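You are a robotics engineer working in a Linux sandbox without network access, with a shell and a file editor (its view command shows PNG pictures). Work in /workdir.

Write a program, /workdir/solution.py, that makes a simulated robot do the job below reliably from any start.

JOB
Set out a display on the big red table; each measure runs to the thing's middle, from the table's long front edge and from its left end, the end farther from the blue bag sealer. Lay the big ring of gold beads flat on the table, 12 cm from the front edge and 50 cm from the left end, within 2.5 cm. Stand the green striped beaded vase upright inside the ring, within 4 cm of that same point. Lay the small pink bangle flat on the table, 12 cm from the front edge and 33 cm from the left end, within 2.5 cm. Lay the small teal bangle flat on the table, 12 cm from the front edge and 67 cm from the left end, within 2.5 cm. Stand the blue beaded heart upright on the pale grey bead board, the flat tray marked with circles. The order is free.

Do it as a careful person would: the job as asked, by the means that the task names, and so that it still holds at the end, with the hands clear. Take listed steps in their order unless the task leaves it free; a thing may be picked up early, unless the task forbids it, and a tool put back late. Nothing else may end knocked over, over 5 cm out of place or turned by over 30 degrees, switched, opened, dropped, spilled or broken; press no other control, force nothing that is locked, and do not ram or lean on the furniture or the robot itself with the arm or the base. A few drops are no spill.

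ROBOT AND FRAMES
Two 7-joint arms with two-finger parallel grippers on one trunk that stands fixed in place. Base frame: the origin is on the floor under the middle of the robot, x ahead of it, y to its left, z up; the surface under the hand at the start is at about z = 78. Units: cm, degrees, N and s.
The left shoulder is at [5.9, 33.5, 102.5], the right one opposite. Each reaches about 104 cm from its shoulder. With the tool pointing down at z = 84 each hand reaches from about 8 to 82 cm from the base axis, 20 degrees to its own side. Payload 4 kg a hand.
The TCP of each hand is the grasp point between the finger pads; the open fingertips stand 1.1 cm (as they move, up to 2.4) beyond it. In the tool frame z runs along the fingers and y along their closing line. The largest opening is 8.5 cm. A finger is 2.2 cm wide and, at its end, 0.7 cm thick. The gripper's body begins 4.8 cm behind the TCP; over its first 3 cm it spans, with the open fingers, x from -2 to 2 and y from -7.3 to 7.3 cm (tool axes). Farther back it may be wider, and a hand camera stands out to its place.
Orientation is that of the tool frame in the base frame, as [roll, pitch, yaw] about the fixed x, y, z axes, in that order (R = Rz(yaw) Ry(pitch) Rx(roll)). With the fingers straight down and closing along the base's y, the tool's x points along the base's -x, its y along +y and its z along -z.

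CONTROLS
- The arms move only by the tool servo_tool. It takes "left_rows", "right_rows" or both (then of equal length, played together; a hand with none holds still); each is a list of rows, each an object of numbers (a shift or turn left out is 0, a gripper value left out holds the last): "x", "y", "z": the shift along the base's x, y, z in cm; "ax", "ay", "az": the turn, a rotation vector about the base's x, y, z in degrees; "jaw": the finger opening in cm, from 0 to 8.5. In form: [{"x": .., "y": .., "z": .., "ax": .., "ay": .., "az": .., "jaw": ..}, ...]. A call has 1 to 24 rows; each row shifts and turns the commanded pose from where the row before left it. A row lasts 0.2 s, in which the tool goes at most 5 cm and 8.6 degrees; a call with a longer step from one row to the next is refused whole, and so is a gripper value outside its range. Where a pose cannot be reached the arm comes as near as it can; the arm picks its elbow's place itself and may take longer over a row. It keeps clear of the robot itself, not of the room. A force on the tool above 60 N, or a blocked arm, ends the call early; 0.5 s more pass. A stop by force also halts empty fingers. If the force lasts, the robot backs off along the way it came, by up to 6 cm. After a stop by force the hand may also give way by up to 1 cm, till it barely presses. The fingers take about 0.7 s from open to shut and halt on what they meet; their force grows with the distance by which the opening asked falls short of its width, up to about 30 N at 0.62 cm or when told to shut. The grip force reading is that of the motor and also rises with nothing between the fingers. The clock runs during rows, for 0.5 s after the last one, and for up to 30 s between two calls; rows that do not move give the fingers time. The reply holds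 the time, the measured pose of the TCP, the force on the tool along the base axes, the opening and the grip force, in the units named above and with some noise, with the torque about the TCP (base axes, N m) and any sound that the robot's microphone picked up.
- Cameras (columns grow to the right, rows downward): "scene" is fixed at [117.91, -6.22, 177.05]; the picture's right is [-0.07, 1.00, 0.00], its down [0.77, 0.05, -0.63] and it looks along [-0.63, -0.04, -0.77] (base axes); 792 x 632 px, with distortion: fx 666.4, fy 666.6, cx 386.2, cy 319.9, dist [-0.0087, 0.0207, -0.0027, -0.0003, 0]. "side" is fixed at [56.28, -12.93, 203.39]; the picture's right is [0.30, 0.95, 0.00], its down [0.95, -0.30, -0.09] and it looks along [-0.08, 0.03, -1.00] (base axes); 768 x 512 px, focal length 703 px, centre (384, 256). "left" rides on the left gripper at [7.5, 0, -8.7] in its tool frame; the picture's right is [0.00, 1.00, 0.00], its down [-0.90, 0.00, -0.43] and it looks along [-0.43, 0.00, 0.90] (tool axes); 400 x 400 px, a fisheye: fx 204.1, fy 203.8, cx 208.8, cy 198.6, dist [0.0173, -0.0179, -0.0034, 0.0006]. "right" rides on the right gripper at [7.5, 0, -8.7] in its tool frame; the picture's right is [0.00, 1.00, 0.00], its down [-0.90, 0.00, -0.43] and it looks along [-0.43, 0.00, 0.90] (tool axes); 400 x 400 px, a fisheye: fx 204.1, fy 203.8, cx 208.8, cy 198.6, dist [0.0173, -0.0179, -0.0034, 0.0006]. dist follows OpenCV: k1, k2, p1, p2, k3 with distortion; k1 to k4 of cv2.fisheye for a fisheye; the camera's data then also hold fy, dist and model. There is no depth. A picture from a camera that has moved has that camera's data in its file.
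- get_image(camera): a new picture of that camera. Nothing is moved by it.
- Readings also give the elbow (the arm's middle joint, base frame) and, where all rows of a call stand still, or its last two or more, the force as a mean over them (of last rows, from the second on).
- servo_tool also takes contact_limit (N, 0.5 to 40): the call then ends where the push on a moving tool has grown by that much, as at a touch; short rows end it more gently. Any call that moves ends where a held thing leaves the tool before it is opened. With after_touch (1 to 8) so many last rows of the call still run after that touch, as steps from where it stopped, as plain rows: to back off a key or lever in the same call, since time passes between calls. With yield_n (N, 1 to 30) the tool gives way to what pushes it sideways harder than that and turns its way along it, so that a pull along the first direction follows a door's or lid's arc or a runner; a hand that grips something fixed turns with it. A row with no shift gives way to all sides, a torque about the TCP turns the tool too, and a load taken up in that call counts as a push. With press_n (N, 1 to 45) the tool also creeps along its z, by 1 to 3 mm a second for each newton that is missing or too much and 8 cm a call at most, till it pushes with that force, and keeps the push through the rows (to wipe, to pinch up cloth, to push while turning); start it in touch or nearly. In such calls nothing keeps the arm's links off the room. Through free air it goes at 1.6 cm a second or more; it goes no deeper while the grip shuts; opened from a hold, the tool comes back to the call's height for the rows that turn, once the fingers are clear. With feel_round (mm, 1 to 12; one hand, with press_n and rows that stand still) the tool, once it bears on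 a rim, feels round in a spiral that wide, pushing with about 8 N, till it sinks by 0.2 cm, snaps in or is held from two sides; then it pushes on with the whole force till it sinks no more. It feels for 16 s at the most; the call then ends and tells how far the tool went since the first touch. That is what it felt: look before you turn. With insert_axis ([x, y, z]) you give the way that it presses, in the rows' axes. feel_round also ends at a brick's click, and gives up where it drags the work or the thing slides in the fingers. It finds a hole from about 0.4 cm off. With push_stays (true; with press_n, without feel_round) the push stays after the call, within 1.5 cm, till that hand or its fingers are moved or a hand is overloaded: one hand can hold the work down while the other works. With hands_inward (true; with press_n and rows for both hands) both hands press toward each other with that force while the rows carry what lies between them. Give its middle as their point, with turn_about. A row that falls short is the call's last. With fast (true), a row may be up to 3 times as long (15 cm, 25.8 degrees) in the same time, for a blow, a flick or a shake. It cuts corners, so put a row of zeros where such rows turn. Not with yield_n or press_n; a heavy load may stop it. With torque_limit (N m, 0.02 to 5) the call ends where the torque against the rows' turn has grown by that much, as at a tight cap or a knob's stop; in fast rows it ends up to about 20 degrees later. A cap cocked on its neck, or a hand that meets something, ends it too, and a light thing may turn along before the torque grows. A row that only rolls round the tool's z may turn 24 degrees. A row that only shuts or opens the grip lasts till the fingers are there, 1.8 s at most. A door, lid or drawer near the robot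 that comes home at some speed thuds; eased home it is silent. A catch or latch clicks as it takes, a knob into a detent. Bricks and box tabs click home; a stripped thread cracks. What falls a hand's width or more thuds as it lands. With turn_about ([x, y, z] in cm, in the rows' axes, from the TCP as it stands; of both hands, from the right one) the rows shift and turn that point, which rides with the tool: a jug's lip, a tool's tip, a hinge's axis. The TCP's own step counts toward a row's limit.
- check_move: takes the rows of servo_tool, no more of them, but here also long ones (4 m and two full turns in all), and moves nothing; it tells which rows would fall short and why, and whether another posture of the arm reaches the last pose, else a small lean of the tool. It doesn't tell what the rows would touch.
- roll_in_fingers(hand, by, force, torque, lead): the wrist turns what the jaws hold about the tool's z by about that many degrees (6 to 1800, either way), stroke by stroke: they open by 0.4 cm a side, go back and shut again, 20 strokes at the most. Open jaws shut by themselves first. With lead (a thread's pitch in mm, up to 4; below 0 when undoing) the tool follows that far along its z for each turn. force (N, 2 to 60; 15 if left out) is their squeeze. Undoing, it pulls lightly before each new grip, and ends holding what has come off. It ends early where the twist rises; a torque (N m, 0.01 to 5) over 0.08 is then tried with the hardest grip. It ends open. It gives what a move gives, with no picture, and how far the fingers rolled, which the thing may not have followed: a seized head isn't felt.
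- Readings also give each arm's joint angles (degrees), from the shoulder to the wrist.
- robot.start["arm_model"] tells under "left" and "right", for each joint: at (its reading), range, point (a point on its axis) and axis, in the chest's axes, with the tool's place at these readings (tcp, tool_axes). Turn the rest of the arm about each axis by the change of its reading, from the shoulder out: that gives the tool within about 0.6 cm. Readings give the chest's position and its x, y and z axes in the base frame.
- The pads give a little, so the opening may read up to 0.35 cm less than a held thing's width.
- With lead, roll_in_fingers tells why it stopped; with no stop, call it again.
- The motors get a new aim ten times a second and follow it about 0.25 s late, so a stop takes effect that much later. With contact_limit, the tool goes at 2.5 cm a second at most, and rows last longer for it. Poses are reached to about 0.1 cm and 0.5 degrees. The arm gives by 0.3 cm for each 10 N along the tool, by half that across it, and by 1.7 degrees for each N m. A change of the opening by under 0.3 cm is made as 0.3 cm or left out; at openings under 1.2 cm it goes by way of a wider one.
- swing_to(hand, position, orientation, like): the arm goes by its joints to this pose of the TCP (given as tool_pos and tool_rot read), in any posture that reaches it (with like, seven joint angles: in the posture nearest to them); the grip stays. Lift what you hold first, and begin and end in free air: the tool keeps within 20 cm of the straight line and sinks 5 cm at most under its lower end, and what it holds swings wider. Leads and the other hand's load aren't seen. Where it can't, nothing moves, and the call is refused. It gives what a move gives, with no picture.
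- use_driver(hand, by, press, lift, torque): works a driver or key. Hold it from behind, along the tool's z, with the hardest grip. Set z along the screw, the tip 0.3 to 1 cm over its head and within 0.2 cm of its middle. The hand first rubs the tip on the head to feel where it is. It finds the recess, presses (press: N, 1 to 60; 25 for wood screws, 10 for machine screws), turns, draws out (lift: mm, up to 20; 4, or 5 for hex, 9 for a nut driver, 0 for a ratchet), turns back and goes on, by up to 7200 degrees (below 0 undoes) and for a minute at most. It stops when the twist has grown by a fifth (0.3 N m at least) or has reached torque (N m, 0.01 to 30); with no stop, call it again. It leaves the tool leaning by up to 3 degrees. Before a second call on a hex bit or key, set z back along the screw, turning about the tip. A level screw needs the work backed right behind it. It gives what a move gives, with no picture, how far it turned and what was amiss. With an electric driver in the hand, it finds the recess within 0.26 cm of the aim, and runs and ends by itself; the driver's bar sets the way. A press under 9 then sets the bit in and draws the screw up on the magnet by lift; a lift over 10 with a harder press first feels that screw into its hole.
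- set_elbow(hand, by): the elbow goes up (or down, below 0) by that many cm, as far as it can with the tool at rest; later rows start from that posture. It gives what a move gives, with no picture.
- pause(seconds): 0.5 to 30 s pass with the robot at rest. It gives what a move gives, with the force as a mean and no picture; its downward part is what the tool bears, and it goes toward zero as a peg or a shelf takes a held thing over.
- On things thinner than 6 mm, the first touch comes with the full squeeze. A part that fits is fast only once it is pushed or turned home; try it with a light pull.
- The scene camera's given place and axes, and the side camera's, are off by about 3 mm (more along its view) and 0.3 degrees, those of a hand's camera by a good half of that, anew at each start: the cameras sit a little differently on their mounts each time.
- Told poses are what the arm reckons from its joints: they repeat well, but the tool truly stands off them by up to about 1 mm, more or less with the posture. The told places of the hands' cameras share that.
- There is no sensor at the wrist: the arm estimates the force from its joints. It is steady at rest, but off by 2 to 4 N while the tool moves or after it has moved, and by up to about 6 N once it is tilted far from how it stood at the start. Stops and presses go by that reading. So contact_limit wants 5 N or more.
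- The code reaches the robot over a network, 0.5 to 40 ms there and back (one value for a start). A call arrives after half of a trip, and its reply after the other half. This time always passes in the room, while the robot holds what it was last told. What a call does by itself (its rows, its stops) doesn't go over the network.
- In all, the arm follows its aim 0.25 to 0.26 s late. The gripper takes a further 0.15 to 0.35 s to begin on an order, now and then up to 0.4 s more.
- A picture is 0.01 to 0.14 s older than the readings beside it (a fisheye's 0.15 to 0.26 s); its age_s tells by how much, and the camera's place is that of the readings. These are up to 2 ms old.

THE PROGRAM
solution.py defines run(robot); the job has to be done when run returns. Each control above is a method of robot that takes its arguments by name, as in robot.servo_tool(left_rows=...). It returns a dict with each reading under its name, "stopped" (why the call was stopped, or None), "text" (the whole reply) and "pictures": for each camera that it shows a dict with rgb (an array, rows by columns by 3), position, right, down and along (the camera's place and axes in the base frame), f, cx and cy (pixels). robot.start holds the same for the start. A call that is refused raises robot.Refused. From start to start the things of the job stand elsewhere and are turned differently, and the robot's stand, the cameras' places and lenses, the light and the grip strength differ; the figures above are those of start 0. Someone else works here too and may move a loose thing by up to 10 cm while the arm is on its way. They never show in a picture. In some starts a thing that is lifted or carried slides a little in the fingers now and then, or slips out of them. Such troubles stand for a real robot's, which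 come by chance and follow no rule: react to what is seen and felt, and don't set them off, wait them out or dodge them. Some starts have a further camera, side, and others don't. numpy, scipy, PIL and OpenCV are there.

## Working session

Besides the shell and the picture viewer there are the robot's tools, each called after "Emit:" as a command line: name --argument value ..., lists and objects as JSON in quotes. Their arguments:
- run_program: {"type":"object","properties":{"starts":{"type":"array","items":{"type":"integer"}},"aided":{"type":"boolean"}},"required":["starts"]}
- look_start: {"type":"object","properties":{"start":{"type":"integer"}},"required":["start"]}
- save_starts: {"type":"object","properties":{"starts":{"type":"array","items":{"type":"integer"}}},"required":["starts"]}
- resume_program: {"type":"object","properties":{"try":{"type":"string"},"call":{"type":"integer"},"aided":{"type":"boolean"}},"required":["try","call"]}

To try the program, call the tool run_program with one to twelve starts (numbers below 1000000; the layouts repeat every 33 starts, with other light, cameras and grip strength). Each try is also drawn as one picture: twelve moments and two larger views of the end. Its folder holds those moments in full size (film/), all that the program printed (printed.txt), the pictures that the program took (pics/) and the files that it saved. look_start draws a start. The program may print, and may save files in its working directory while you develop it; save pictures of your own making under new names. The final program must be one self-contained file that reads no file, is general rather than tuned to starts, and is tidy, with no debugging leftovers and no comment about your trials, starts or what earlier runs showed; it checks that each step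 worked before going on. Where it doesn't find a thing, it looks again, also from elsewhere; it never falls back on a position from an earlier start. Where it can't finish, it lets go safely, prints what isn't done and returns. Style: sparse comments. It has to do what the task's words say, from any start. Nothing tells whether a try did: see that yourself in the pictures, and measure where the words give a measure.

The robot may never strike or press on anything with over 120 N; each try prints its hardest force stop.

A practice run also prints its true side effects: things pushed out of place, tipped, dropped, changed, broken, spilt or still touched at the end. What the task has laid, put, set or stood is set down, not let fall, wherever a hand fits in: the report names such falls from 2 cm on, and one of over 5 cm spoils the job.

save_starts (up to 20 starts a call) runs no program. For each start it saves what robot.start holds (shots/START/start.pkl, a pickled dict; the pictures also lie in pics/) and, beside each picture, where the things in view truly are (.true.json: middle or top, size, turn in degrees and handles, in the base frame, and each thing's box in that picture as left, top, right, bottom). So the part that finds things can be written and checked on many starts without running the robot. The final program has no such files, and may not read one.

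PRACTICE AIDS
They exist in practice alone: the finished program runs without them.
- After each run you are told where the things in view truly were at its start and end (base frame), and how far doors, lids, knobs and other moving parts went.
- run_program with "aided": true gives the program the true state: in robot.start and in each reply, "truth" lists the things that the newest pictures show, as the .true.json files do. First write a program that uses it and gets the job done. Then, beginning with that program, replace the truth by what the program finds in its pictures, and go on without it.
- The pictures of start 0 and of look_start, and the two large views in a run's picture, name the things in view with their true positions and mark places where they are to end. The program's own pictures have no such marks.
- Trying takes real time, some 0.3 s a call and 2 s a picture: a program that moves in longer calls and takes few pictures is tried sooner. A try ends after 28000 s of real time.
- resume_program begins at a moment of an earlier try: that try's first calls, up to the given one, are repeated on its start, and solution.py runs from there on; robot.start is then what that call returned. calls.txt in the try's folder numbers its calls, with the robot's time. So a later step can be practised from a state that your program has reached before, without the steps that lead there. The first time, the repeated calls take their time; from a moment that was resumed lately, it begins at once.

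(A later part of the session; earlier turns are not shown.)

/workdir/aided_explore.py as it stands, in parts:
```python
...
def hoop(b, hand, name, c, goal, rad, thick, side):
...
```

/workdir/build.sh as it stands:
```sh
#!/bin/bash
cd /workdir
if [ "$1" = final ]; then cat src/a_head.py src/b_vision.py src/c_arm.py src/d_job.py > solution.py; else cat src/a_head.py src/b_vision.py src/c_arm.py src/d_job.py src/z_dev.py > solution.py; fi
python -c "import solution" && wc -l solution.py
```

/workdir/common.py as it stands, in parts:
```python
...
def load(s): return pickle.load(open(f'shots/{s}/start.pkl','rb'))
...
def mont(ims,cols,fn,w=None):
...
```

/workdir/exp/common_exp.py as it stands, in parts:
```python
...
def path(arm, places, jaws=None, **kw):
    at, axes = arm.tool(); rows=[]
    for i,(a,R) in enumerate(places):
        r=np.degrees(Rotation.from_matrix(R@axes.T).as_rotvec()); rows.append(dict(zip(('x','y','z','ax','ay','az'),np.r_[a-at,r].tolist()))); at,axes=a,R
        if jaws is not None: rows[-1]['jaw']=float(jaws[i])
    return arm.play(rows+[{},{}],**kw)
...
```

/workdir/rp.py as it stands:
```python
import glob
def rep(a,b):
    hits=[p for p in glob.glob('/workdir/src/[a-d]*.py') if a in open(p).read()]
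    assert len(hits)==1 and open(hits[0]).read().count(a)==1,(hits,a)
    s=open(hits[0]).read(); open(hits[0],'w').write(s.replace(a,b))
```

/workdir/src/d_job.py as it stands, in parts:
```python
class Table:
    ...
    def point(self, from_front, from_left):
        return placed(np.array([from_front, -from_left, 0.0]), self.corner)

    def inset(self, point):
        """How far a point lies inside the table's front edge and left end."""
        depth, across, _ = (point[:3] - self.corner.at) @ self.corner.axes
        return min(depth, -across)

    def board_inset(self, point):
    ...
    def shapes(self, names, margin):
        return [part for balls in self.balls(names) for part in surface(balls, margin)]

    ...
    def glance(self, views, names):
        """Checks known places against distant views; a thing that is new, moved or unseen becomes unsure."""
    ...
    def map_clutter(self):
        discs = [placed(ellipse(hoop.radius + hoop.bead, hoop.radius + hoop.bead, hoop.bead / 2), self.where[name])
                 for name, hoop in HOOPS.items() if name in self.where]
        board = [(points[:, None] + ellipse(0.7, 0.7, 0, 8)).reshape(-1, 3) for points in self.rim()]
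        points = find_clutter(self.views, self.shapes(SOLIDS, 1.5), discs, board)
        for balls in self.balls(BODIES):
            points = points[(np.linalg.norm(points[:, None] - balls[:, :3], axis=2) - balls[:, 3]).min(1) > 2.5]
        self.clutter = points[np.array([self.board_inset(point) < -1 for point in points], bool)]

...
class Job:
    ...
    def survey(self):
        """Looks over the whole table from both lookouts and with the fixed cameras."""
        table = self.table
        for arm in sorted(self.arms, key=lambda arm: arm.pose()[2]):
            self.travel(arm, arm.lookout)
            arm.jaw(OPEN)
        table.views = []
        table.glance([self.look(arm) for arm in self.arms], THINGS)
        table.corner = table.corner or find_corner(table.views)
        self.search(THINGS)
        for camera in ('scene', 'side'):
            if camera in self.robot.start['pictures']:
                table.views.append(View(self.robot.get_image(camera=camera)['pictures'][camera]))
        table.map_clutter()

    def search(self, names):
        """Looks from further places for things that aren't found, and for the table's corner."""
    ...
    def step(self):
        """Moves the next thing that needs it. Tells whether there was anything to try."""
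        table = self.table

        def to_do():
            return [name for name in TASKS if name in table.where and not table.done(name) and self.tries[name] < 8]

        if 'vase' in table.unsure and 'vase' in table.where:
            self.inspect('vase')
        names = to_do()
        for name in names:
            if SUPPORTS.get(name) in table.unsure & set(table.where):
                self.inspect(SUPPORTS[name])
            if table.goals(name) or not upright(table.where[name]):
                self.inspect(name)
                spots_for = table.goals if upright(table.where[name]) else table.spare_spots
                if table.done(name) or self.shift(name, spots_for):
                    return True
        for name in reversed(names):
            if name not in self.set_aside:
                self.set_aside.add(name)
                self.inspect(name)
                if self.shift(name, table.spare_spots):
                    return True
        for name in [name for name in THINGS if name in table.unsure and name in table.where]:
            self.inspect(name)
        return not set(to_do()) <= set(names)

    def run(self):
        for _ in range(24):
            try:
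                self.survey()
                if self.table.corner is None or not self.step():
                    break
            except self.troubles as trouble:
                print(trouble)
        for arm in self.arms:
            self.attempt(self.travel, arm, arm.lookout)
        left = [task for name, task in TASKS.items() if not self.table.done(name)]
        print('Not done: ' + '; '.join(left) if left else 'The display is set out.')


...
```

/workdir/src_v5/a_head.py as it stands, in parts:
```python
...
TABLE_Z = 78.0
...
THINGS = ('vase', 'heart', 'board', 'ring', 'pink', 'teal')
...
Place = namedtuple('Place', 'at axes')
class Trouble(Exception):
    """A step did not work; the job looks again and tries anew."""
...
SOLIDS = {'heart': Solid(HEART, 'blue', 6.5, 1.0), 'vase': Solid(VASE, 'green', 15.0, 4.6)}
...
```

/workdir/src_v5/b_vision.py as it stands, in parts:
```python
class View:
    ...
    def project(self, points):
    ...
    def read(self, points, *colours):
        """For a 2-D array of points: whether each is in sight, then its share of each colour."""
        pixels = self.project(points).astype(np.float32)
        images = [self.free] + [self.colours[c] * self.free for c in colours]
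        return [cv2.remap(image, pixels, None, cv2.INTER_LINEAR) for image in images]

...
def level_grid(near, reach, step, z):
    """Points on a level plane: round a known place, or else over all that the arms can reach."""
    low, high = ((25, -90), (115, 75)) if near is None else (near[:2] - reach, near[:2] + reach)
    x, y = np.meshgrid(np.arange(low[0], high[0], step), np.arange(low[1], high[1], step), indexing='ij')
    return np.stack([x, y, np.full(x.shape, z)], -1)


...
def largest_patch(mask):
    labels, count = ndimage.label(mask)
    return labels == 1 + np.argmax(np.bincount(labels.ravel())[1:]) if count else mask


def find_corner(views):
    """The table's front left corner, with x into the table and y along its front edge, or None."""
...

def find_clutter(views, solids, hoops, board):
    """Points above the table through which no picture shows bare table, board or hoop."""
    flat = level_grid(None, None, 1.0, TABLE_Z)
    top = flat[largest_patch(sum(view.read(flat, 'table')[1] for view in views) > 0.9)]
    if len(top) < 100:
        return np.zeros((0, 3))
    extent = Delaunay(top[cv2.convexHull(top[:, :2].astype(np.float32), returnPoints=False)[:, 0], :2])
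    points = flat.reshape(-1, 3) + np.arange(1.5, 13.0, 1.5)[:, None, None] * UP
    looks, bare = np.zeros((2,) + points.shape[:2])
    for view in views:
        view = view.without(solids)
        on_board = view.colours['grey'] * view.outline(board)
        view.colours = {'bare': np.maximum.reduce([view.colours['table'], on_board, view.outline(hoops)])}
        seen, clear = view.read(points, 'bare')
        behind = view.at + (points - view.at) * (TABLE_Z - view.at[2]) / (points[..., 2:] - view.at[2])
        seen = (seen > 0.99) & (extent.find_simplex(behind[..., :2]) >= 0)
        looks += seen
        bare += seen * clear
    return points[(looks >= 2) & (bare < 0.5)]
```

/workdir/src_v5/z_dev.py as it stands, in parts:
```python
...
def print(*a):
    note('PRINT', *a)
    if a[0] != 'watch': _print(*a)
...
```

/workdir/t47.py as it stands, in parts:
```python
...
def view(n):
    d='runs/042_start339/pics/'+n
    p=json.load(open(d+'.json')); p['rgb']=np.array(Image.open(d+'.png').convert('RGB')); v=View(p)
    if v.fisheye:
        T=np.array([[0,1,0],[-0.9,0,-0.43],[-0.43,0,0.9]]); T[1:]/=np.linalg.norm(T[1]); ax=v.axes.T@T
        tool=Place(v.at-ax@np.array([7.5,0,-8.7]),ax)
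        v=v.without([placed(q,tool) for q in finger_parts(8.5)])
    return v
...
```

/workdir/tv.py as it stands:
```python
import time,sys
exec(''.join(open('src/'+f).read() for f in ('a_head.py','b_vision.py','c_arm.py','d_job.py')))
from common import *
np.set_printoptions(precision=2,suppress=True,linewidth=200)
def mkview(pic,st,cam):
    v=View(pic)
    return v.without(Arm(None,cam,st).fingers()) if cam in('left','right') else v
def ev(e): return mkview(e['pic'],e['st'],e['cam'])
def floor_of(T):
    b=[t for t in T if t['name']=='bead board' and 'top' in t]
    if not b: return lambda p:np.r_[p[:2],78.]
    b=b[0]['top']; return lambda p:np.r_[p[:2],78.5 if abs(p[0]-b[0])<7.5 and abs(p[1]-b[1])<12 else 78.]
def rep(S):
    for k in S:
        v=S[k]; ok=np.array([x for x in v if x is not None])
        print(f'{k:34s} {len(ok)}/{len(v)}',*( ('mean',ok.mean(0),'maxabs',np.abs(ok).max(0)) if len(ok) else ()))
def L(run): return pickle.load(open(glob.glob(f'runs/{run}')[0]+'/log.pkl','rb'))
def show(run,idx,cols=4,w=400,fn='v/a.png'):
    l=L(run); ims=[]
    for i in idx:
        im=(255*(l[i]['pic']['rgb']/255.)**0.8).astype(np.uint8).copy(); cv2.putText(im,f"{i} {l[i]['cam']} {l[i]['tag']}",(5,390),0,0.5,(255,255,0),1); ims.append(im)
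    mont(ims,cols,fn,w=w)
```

```bash
cd /workdir; export OMP_NUM_THREADS=1 OPENBLAS_NUM_THREADS=1
python - <<'E'
from rp import rep
rep('''def find_clutter(views, solids, hoops, board):
    """Points above the table through which no picture shows bare table, board or hoop."""
    flat = level_grid(None, None, 1.0, TABLE_Z)
    top = flat[largest_patch(sum(view.read(flat, 'table')[1] for view in views) > 0.9)]
''','''def find_clutter(views, inset, solids, hoops, board):
    """Points above the table through which no picture shows bare table, board or hoop."""
    flat = level_grid(None, None, 1.0, TABLE_Z)
    red = (sum(view.read(flat, 'table')[1] for view in views) > 0.9) & (inset(flat) > 1)
    top = flat[ndimage.binary_opening(largest_patch(red), np.ones((3, 3)))]
''')
rep('''    def inset(self, point):
        """How far a point lies inside the table's front edge and left end."""
        depth, across, _ = (point[:3] - self.corner.at) @ self.corner.axes
        return min(depth, -across)
''','''    def inset(self, points):
        """How far points lie inside the table's front edge and left end."""
        local = (points - self.corner.at) @ self.corner.axes
        return np.minimum(local[..., 0], -local[..., 1])
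''')
rep("find_clutter(self.views, self.shapes(SOLIDS, 1.5), discs, board)","find_clutter(self.views, self.inset, self.shapes(SOLIDS, 1.5), discs, board)")
rep('''        self.search(THINGS)
        for camera''','''        self.search(THINGS)
        if table.corner is None:
            raise Trouble("the table's corner is not to be seen")
        for camera''')
rep("if self.table.corner is None or not self.step():","if not self.step():")
E
grep -n "inset(" src/*.py
cat > t49.py <<'E'
# phantom clutter and plans with the present code, from the logged pictures
from tv import *
import os
class R: Refused=Exception; start={}
n=0
for d in [d for p in sys.argv[1].split(',') for d in sorted(glob.glob('runs/'+p+'*'))]:
    if not os.path.exists(d+'/calls.pkl'): continue
    C=[c for c in pickle.load(open(d+'/calls.pkl','rb')) if c[0]=='plan']; l=pickle.load(open(d+'/log.pkl','rb'))
    views=[];k=0;out=[];last=None
    for line in open(d+'/out.txt'):
        w=line.split()
        if len(w)>2 and w[1]=='pic':
            e=l[int(w[2])]
            if e['tag']=='survey' and e['cam']=='left': views=[]
            if e['tag']=='survey' or e['tag'].endswith('inspect') or 'search' in e['tag']: views.append(e)
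        if 'PLAN' in line:
            c=C[k];k+=1
            if c[1] not in ('ring','heart'): continue
            j=Job(R);T=j.table;S=c[2]
            T.where={a:Place(*v) for a,v in S['where'].items()}; T.corner=Place(*S['corner']); T.views=[ev(e) for e in views]
            T.map_clutter(); o=S['clutter'].astype(float)
            ph=lambda p:int((p[:,0]<T.corner.at[0]+20).sum())
            out.append(f"{c[1][0]}:{ph(o)}/{len(o)}->{ph(T.clutter)}/{len(T.clutter)}")
    print(d[5:],*out,flush=True)
E
python t49.py 033,039,040,043; python t47.py | grep -A1 "clutter near"
```

```text
src/b_vision.py:289:    red = (sum(view.read(flat, 'table')[1] for view in views) > 0.9) & (inset(flat) > 1)
src/d_job.py:14:    def inset(self, points):
src/d_job.py:19:    def board_inset(self, point):
src/d_job.py:25:        return np.r_[point[:2], TABLE_Z + (BOARD_FLOOR if self.board_inset(point) > 0 else 0.0)]
src/d_job.py:73:        self.clutter = points[np.array([self.board_inset(point) < -1 for point in points], bool)]
src/d_job.py:83:            return self.board_inset(place.at) > 3
src/d_job.py:94:        cleared = all(hoop in self.where and self.board_inset(self.where[hoop].at) <= -3 for hoop in HOOPS)
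src/d_job.py:110:        return [spot for spot in spots if self.inset(spot) > 5 and abs(self.board_inset(spot)) > 3]
src/d_job.py:227:            routes = space.routes(arm, target, balls, 25.0, lambda pose: self.table.inset(load.place(pose).at) > 8)
033_start80 r:130/10781->0/10478 h:15/10996->0/10915
033_start90 r:47/8795->21/8504 h:0/8426->0/8354
033_start91 r:564/9124->0/8226 h:2608/10712->0/7893
033_start92 r:2671/9425->0/6601 h:2828/10621->0/7628 h:2796/9653->0/6788 h:2751/9597->0/6782 h:2689/9548->0/6763 h:2844/9691->0/6748 h:3012/9875->0/6767 h:2775/9635->0/6760 h:2709/9574->0/6753
033_start93 r:16/7904->1/7509 h:21/7333->2/6918 h:30/7415->2/7118
033_start94 r:101/10923->0/10820 h:0/10346->0/10345
033_start95 r:832/8371->8/7499 h:3055/10974->1/7900
033_start96 r:217/6911->1/6525 h:612/7253->0/6482
039_start100 r:332/7635->0/7133 h:152/7563->1/7240
039_start101 r:69/8763->0/8563 h:68/9083->0/8926
039_start102 r:222/11947->4/9991 h:179/12496->1/9551
039_start103 r:735/7606->0/6697 h:1011/7619->0/6531 h:110/6989->0/6822
039_start104 r:711/8774->0/7943 h:699/8788->0/7973
039_start105 r:680/8603->0/7809 h:404/8721->0/8247 h:62/8075->0/7950 h:59/8073->0/7955
039_start106 r:2620/12961->10/10215 h:1187/11208->67/9979
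039_start107 r:1/7700->0/7640 h:2/7940->0/7892
039_start108 r:797/8818->0/7865 h:3202/11406->0/8140
039_start97 r:186/12040->0/11785 h:0/11453->0/11390
039_start98 r:354/8457->0/8091 h:243/8208->43/8000 h:237/8458->50/8258
039_start99 r:307/8698->0/8277 h:3061/10932->0/7792 h:328/8346->0/7938
040_start104 r:705/8772->0/7946 h:960/9068->0/7986
040_start109 r:597/7916->0/7055 h:180/8476->25/8089
040_start110 r:201/9132->0/8262 h:669/9396->0/8184
040_start111 r:1121/11296->0/10129 h:2820/12806->1/9978
040_start112 r:4041/11019->0/6927 h:3724/10808->9/6946
040_start113 r:3718/12159->0/7634 h:1123/9317->0/7783
040_start114 r:107/7835->0/7663 h:340/7800->0/7413
040_start126 r:299/8032->0/7682 h:39/7303->0/7179
040_start127 r:2080/10466->0/8319 h:1825/9605->0/7745
040_start132 r:115/7894->0/7754 h:676/8401->0/7714
043_start339 r:1276/9076->0/7596 h:1711/11100->0/9215
clutter near heart [] 0
no goals
--
clutter near heart [] 0
no goals
--
clutter near heart [[38.0, 79.5], [43.0, 90.0]] 2
no goals
```

```bash
cd /workdir; export OMP_NUM_THREADS=1 OPENBLAS_NUM_THREADS=1
python - <<'E'
from rp import rep
rep('''        if table.corner is None:
            raise Trouble("the table's corner is not to be seen")
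''','')
rep("if not self.step():","if self.table.corner is None or not self.step():")
rep('''['pictures'][camera]))
        table.map_clutter()
''','''['pictures'][camera]))
''')
rep('''        if 'vase' in table.unsure and 'vase' in table.where:
''','''        table.map_clutter()
        if 'vase' in table.unsure and 'vase' in table.where:
''')
rep('''    return points[(looks >= 2) & (bare < 0.5)]
''','''    lumps, _ = ndimage.label(((looks >= 2) & (bare < 0.5)).reshape(-1, *flat.shape[:2]), np.ones((3, 3, 3)))
    standing = np.flatnonzero(np.bincount(lumps[0].ravel()) > 3)
    return points[np.isin(lumps, standing[standing > 0]).reshape(looks.shape)]
''')
rep('''"""Points above the table through which no picture shows bare table, board or hoop."""''','''"""Points through which no picture shows bare table, board or hoop, and which form lumps on the table."""''')
E
sed -i 's|out.append(f"{c\[1\]\[0\]}:{ph(o)}/{len(o)}->{ph(T.clutter)}/{len(T.clutter)}")|q=T.clutter[T.clutter[:,0]<T.corner.at[0]+20]-T.corner.at; out.append(f"{c[1][0]}:{len(q)}/{len(T.clutter)}"+(f" {q.min(0).round()}..{q.max(0).round()}" if len(q) else ""))|' t49.py
python t49.py 033,039,040,043; python t47.py | grep -A1 "clutter near"
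```

```text
033_start80 r:0/10360 h:0/10685
033_start90 r:21/8168 [   8. -131.    2.]..[  20. -130.    4.] h:0/7988
033_start91 r:0/8133 h:0/7780
033_start92 r:0/6476 h:0/7504 h:0/6671 h:0/6650 h:0/6627 h:0/6615 h:0/6651 h:0/6634 h:0/6619
033_start93 r:0/7180 h:0/6539 h:0/6707
033_start94 r:0/10753 h:0/10261
033_start95 r:0/7460 h:0/7875
033_start96 r:0/6322 h:0/6189
039_start100 r:0/7064 h:0/7168
039_start101 r:0/8308 h:0/8694
039_start102 r:0/9894 h:0/9427
039_start103 r:0/6628 h:0/6439 h:0/6784
039_start104 r:0/7612 h:0/7613
039_start105 r:0/7584 h:0/7996 h:0/7751 h:0/7752
039_start106 r:0/10140 h:0/9800
039_start107 r:0/7526 h:0/7762
039_start108 r:0/7812 h:0/8040
039_start97 r:0/11667 h:0/11242
039_start98 r:0/7806 h:0/7734 h:0/7921
039_start99 r:0/8096 h:0/7681 h:0/7785
040_start104 r:0/7617 h:0/7622
040_start109 r:0/6922 h:25/7992 [  13. -131.    2.]..[  20. -129.    4.]
040_start110 r:0/8028 h:0/7997
040_start111 r:0/9984 h:0/9867
040_start112 r:0/6788 h:0/6834
040_start113 r:0/7542 h:0/7707
040_start114 r:0/7569 h:0/7324
040_start126 r:0/7601 h:0/7015
040_start127 r:0/8064 h:0/7521
040_start132 r:0/7312 h:0/7309
043_start339 r:0/7456 h:0/9010
clutter near heart [] 0
no goals
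--
clutter near heart [] 0
no goals
--
clutter near heart [] 0
no goals
```

```bash
cd /workdir; export OMP_NUM_THREADS=1 OPENBLAS_NUM_THREADS=1
cat > t50.py <<'E'
exec(open('t47.py').read().split("for sv,close")[0])
t.views=[view(n) for n in ('007_left','008_right')]; t.glance(t.views,THINGS); t.corner=find_corner(t.views)
t.views+=[view(n) for n in ('009_scene','010_side','013_right')]; t.map_clutter()
im=[]
for v in (t.views[2],t.views[3]):
    a=v.picture['rgb'].copy(); b=a.copy()
    for (u,w),p in zip(v.project(t.clutter),t.clutter):
        cv2.circle(b,(int(u),int(w)),1,(0,int(255-(p[2]-78)*20),int((p[2]-78)*20)),-1)
    im.append(b)
mont(im,2,'v/a.png',w=700)
E
python t50.py
```

```text
(no output)
```

View /workdir/v/a.png

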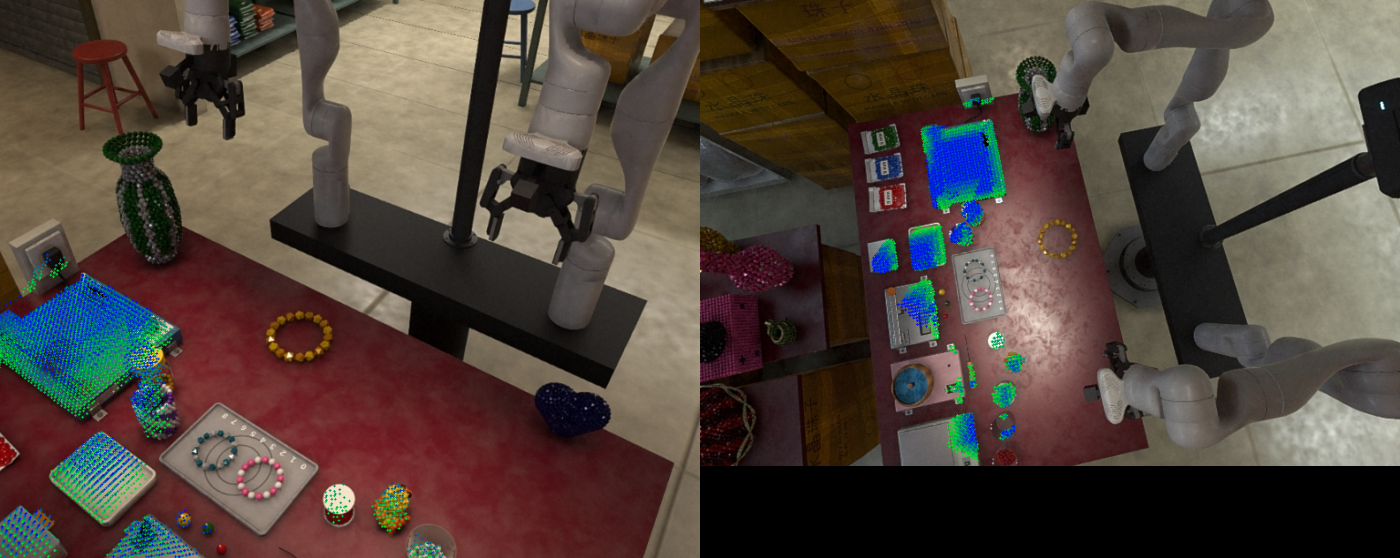

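```bash
cd /workdir; export OMP_NUM_THREADS=1 OPENBLAS_NUM_THREADS=1
python - <<'E'
s=open('t49.py').read()
i=s.index("            ph=lambda"); j=s.index("    print(d[5:]")
s=s[:i]+'''            sp=[t for e in l for t in (e['truth'] or []) if t['name']=='thread spool']
            if not sp: continue
            m=np.array(sp[0].get('centre') or sp[0].get('middle'))
            f=lambda p:(lambda q:f"{len(q)}@{q[:,2].max()-78:.0f}" if len(q) else '0')(p[np.linalg.norm(p[:,:2]-m[:2],axis=1)<3])
            out.append(f"{f(o)}>{f(T.clutter)}"+(f"!{(T.clutter[:,0]<T.corner.at[0]+20).sum()}" if (T.clutter[:,0]<T.corner.at[0]+20).any() else ''))
'''+s[j:]
open('t51.py','w').write(s)
E
python t51.py 033,039,040,043
```

```text
033_start80 40@6>40@6 48@8>48@8
033_start90 32@6>32@6!21 42@6>42@6
033_start91 43@8>43@8 37@8>0
033_start92 43@8>43@8 36@8>36@8 39@8>39@8 39@8>39@8 39@8>39@8 39@8>39@8 39@8>39@8 39@8>39@8 39@8>39@8
033_start93 33@6>33@6 39@6>39@6 43@6>43@6
033_start94 40@6>40@6 47@6>47@6
033_start95 34@6>34@6 43@6>43@6
033_start96 39@6>39@6 46@6>46@6
039_start100 36@6>36@6 39@8>39@8
039_start101 30@6>0 42@6>42@6
039_start102 26@6>0 35@6>35@6
039_start103 38@6>38@6 44@6>44@6 46@6>46@6
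039_start104 45@6>45@6 44@6>44@6
039_start105 39@6>39@6 36@6>36@6 36@6>36@6 38@6>38@6
039_start106 41@6>41@6 37@6>37@6
039_start107 41@6>41@6 49@8>49@8
039_start108 55@12>55@12 50@12>47@8
039_start97 29@12>28@6 36@12>35@6
039_start98 37@6>37@6 36@6>36@6 36@6>36@6
039_start99 39@6>39@6 39@6>39@6 43@6>43@6
040_start104 45@6>45@6 46@6>46@6
040_start109 49@8>49@8 44@8>44@8!25
040_start110 36@6>0 38@6>38@6
040_start111 39@6>39@6 41@6>41@6
040_start112 34@6>0 38@6>38@6
040_start113 33@6>0 42@8>42@8
040_start114 38@12>37@6 39@12>38@8
040_start126 40@6>40@6 47@8>47@8
040_start127 29@6>0 40@6>40@6
040_start132 38@6>38@6 38@6>38@6
043_start339 44@9>44@9 43@6>43@6
```

```bash
cd /workdir; export OMP_NUM_THREADS=1 OPENBLAS_NUM_THREADS=1
python - <<'E'
from rp import rep
rep('''    standing = np.flatnonzero(np.bincount(lumps[0].ravel()) > 3)
    return points[np.isin(lumps, standing[standing > 0]).reshape(looks.shape)]
''','''    lumps = lumps.reshape(looks.shape)
    return points[(lumps > 0) & (np.bincount(lumps.ravel())[lumps] > 8)]
''')
rep('''"""Points through which no picture shows bare table, board or hoop, and which form lumps on the table."""''','''"""Lumps of points above the table through which no picture shows bare table, board or hoop."""''')
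E
python t51.py 033,039,040,043 | grep -E '>0|!' ; python t47.py | grep -A1 "clutter near"; tail -25 src/b_vision.py
```

```text
033_start90 32@6>32@6!21 42@6>42@6
039_start106 41@6>41@6!10 37@6>37@6!66
039_start98 37@6>37@6 36@6>36@6!42 36@6>36@6!47
040_start109 49@8>49@8 44@8>44@8!25
clutter near heart [] 0
no goals
--
clutter near heart [] 0
no goals
--
clutter near heart [] 0
no goals

def find_clutter(views, inset, solids, hoops, board):
    """Lumps of points above the table through which no picture shows bare table, board or hoop."""
    flat = level_grid(None, None, 1.0, TABLE_Z)
    red = (sum(view.read(flat, 'table')[1] for view in views) > 0.9) & (inset(flat) > 1)
    top = flat[ndimage.binary_opening(largest_patch(red), np.ones((3, 3)))]
    if len(top) < 100:
        return np.zeros((0, 3))
    extent = Delaunay(top[cv2.convexHull(top[:, :2].astype(np.float32), returnPoints=False)[:, 0], :2])
    points = flat.reshape(-1, 3) + np.arange(1.5, 13.0, 1.5)[:, None, None] * UP
    looks, bare = np.zeros((2,) + points.shape[:2])
    for view in views:
        view = view.without(solids)
        on_board = view.colours['grey'] * view.outline(board)
        view.colours = {'bare': np.maximum.reduce([view.colours['table'], on_board, view.outline(hoops)])}
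        seen, clear = view.read(points, 'bare')
        behind = view.at + (points - view.at) * (TABLE_Z - view.at[2]) / (points[..., 2:] - view.at[2])
        seen = (seen > 0.99) & (extent.find_simplex(behind[..., :2]) >= 0)
        looks += seen
        bare += seen * clear
    lumps, _ = ndimage.label(((looks >= 2) & (bare < 0.5)).reshape(-1, *flat.shape[:2]), np.ones((3, 3, 3)))
    lumps = lumps.reshape(looks.shape)
    return points[(lumps > 0) & (np.bincount(lumps.ravel())[lumps] > 8)]
```

```bash
cd /workdir; export OMP_NUM_THREADS=1 OPENBLAS_NUM_THREADS=1
python t49.py 039_start106,039_start98; grep -E "PLAN|PRINT" runs/039_start98/out.txt runs/039_start106/out.txt | cut -c1-140; ./build.sh final; awk 'length>120' solution.py | wc -l; cat chk.py | head -40
```

```text
039_start106 r:10/10195 [ 17. -85.   9.]..[ 19. -83.  12.] h:66/9951 [ 17. -85.   4.]..[ 19. -80.  12.]
039_start98 r:0/8059 h:42/7957 [ 14. -94.   8.]..[ 20. -82.  12.] h:47/8219 [ 14. -94.   8.]..[ 20. -81.  12.]
runs/039_start98/out.txt:   PLAN ring ('right', array([ 57.6 , -19.23,  80.49,  21.85,   0.  ])) 0.1s
runs/039_start98/out.txt:   PLAN pink ('right', array([73.78,  2.71, 81.23, 37.64, 20.  ])) 0.1s
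runs/039_start98/out.txt:   PLAN teal ('right', array([74.69, -6.95, 81.21, 30.55, 16.  ])) 0.1s
runs/039_start98/out.txt:   PLAN heart ('left', array([ 51.45,  42.83,  85.79, -24.42,  28.  ])) 0.3s
runs/039_start98/out.txt:PRINT the heart slipped
runs/039_start98/out.txt:   PLAN heart ('left', array([55.59, 43.45, 85.79, 94.58, 28.  ])) 0.4s
runs/039_start98/out.txt:   PLAN vase ('right', array([ 45.95, -41.48, 103.7 ,  43.73,  90.  ])) 0.0s
runs/039_start98/out.txt:PRINT The display is set out.
runs/039_start106/out.txt:   PLAN ring ('left', array([ 51.32,  -7.98,  80.49, -48.  ,   0.  ])) 0.1s
runs/039_start106/out.txt:   PLAN pink ('left', array([ 72.34,   1.58,  81.21, -47.32,  16.  ])) 0.1s
runs/039_start106/out.txt:   PLAN teal ('left', array([ 76.02,  -2.78,  81.24, -17.73,  24.  ])) 0.2s
runs/039_start106/out.txt:   PLAN heart ('left', array([55.68, 41.94, 85.82, 28.81, 24.  ])) 0.2s
runs/039_start106/out.txt:   PLAN vase ('right', array([ 54.94, -40.1 , 103.7 ,  47.33,  90.  ])) 0.0s
runs/039_start106/out.txt:PRINT The display is set out.
1230 solution.py
0
# end-state errors from the dev logs
import sys,pickle,numpy as np,re
for d in sys.argv[1:]:
    C=pickle.load(open(d+'/calls.pkl','rb')); o=open(d+'/out.txt').read()
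    print(d[5:],'t',[c[2]['clock'] for c in C if c[0]!='plan'][-1],[l[6:60] for l in o.split('\n') if l.startswith('PRINT') and 'set out' not in l and 'watch' not in l or 'REFUSED' in l])
```

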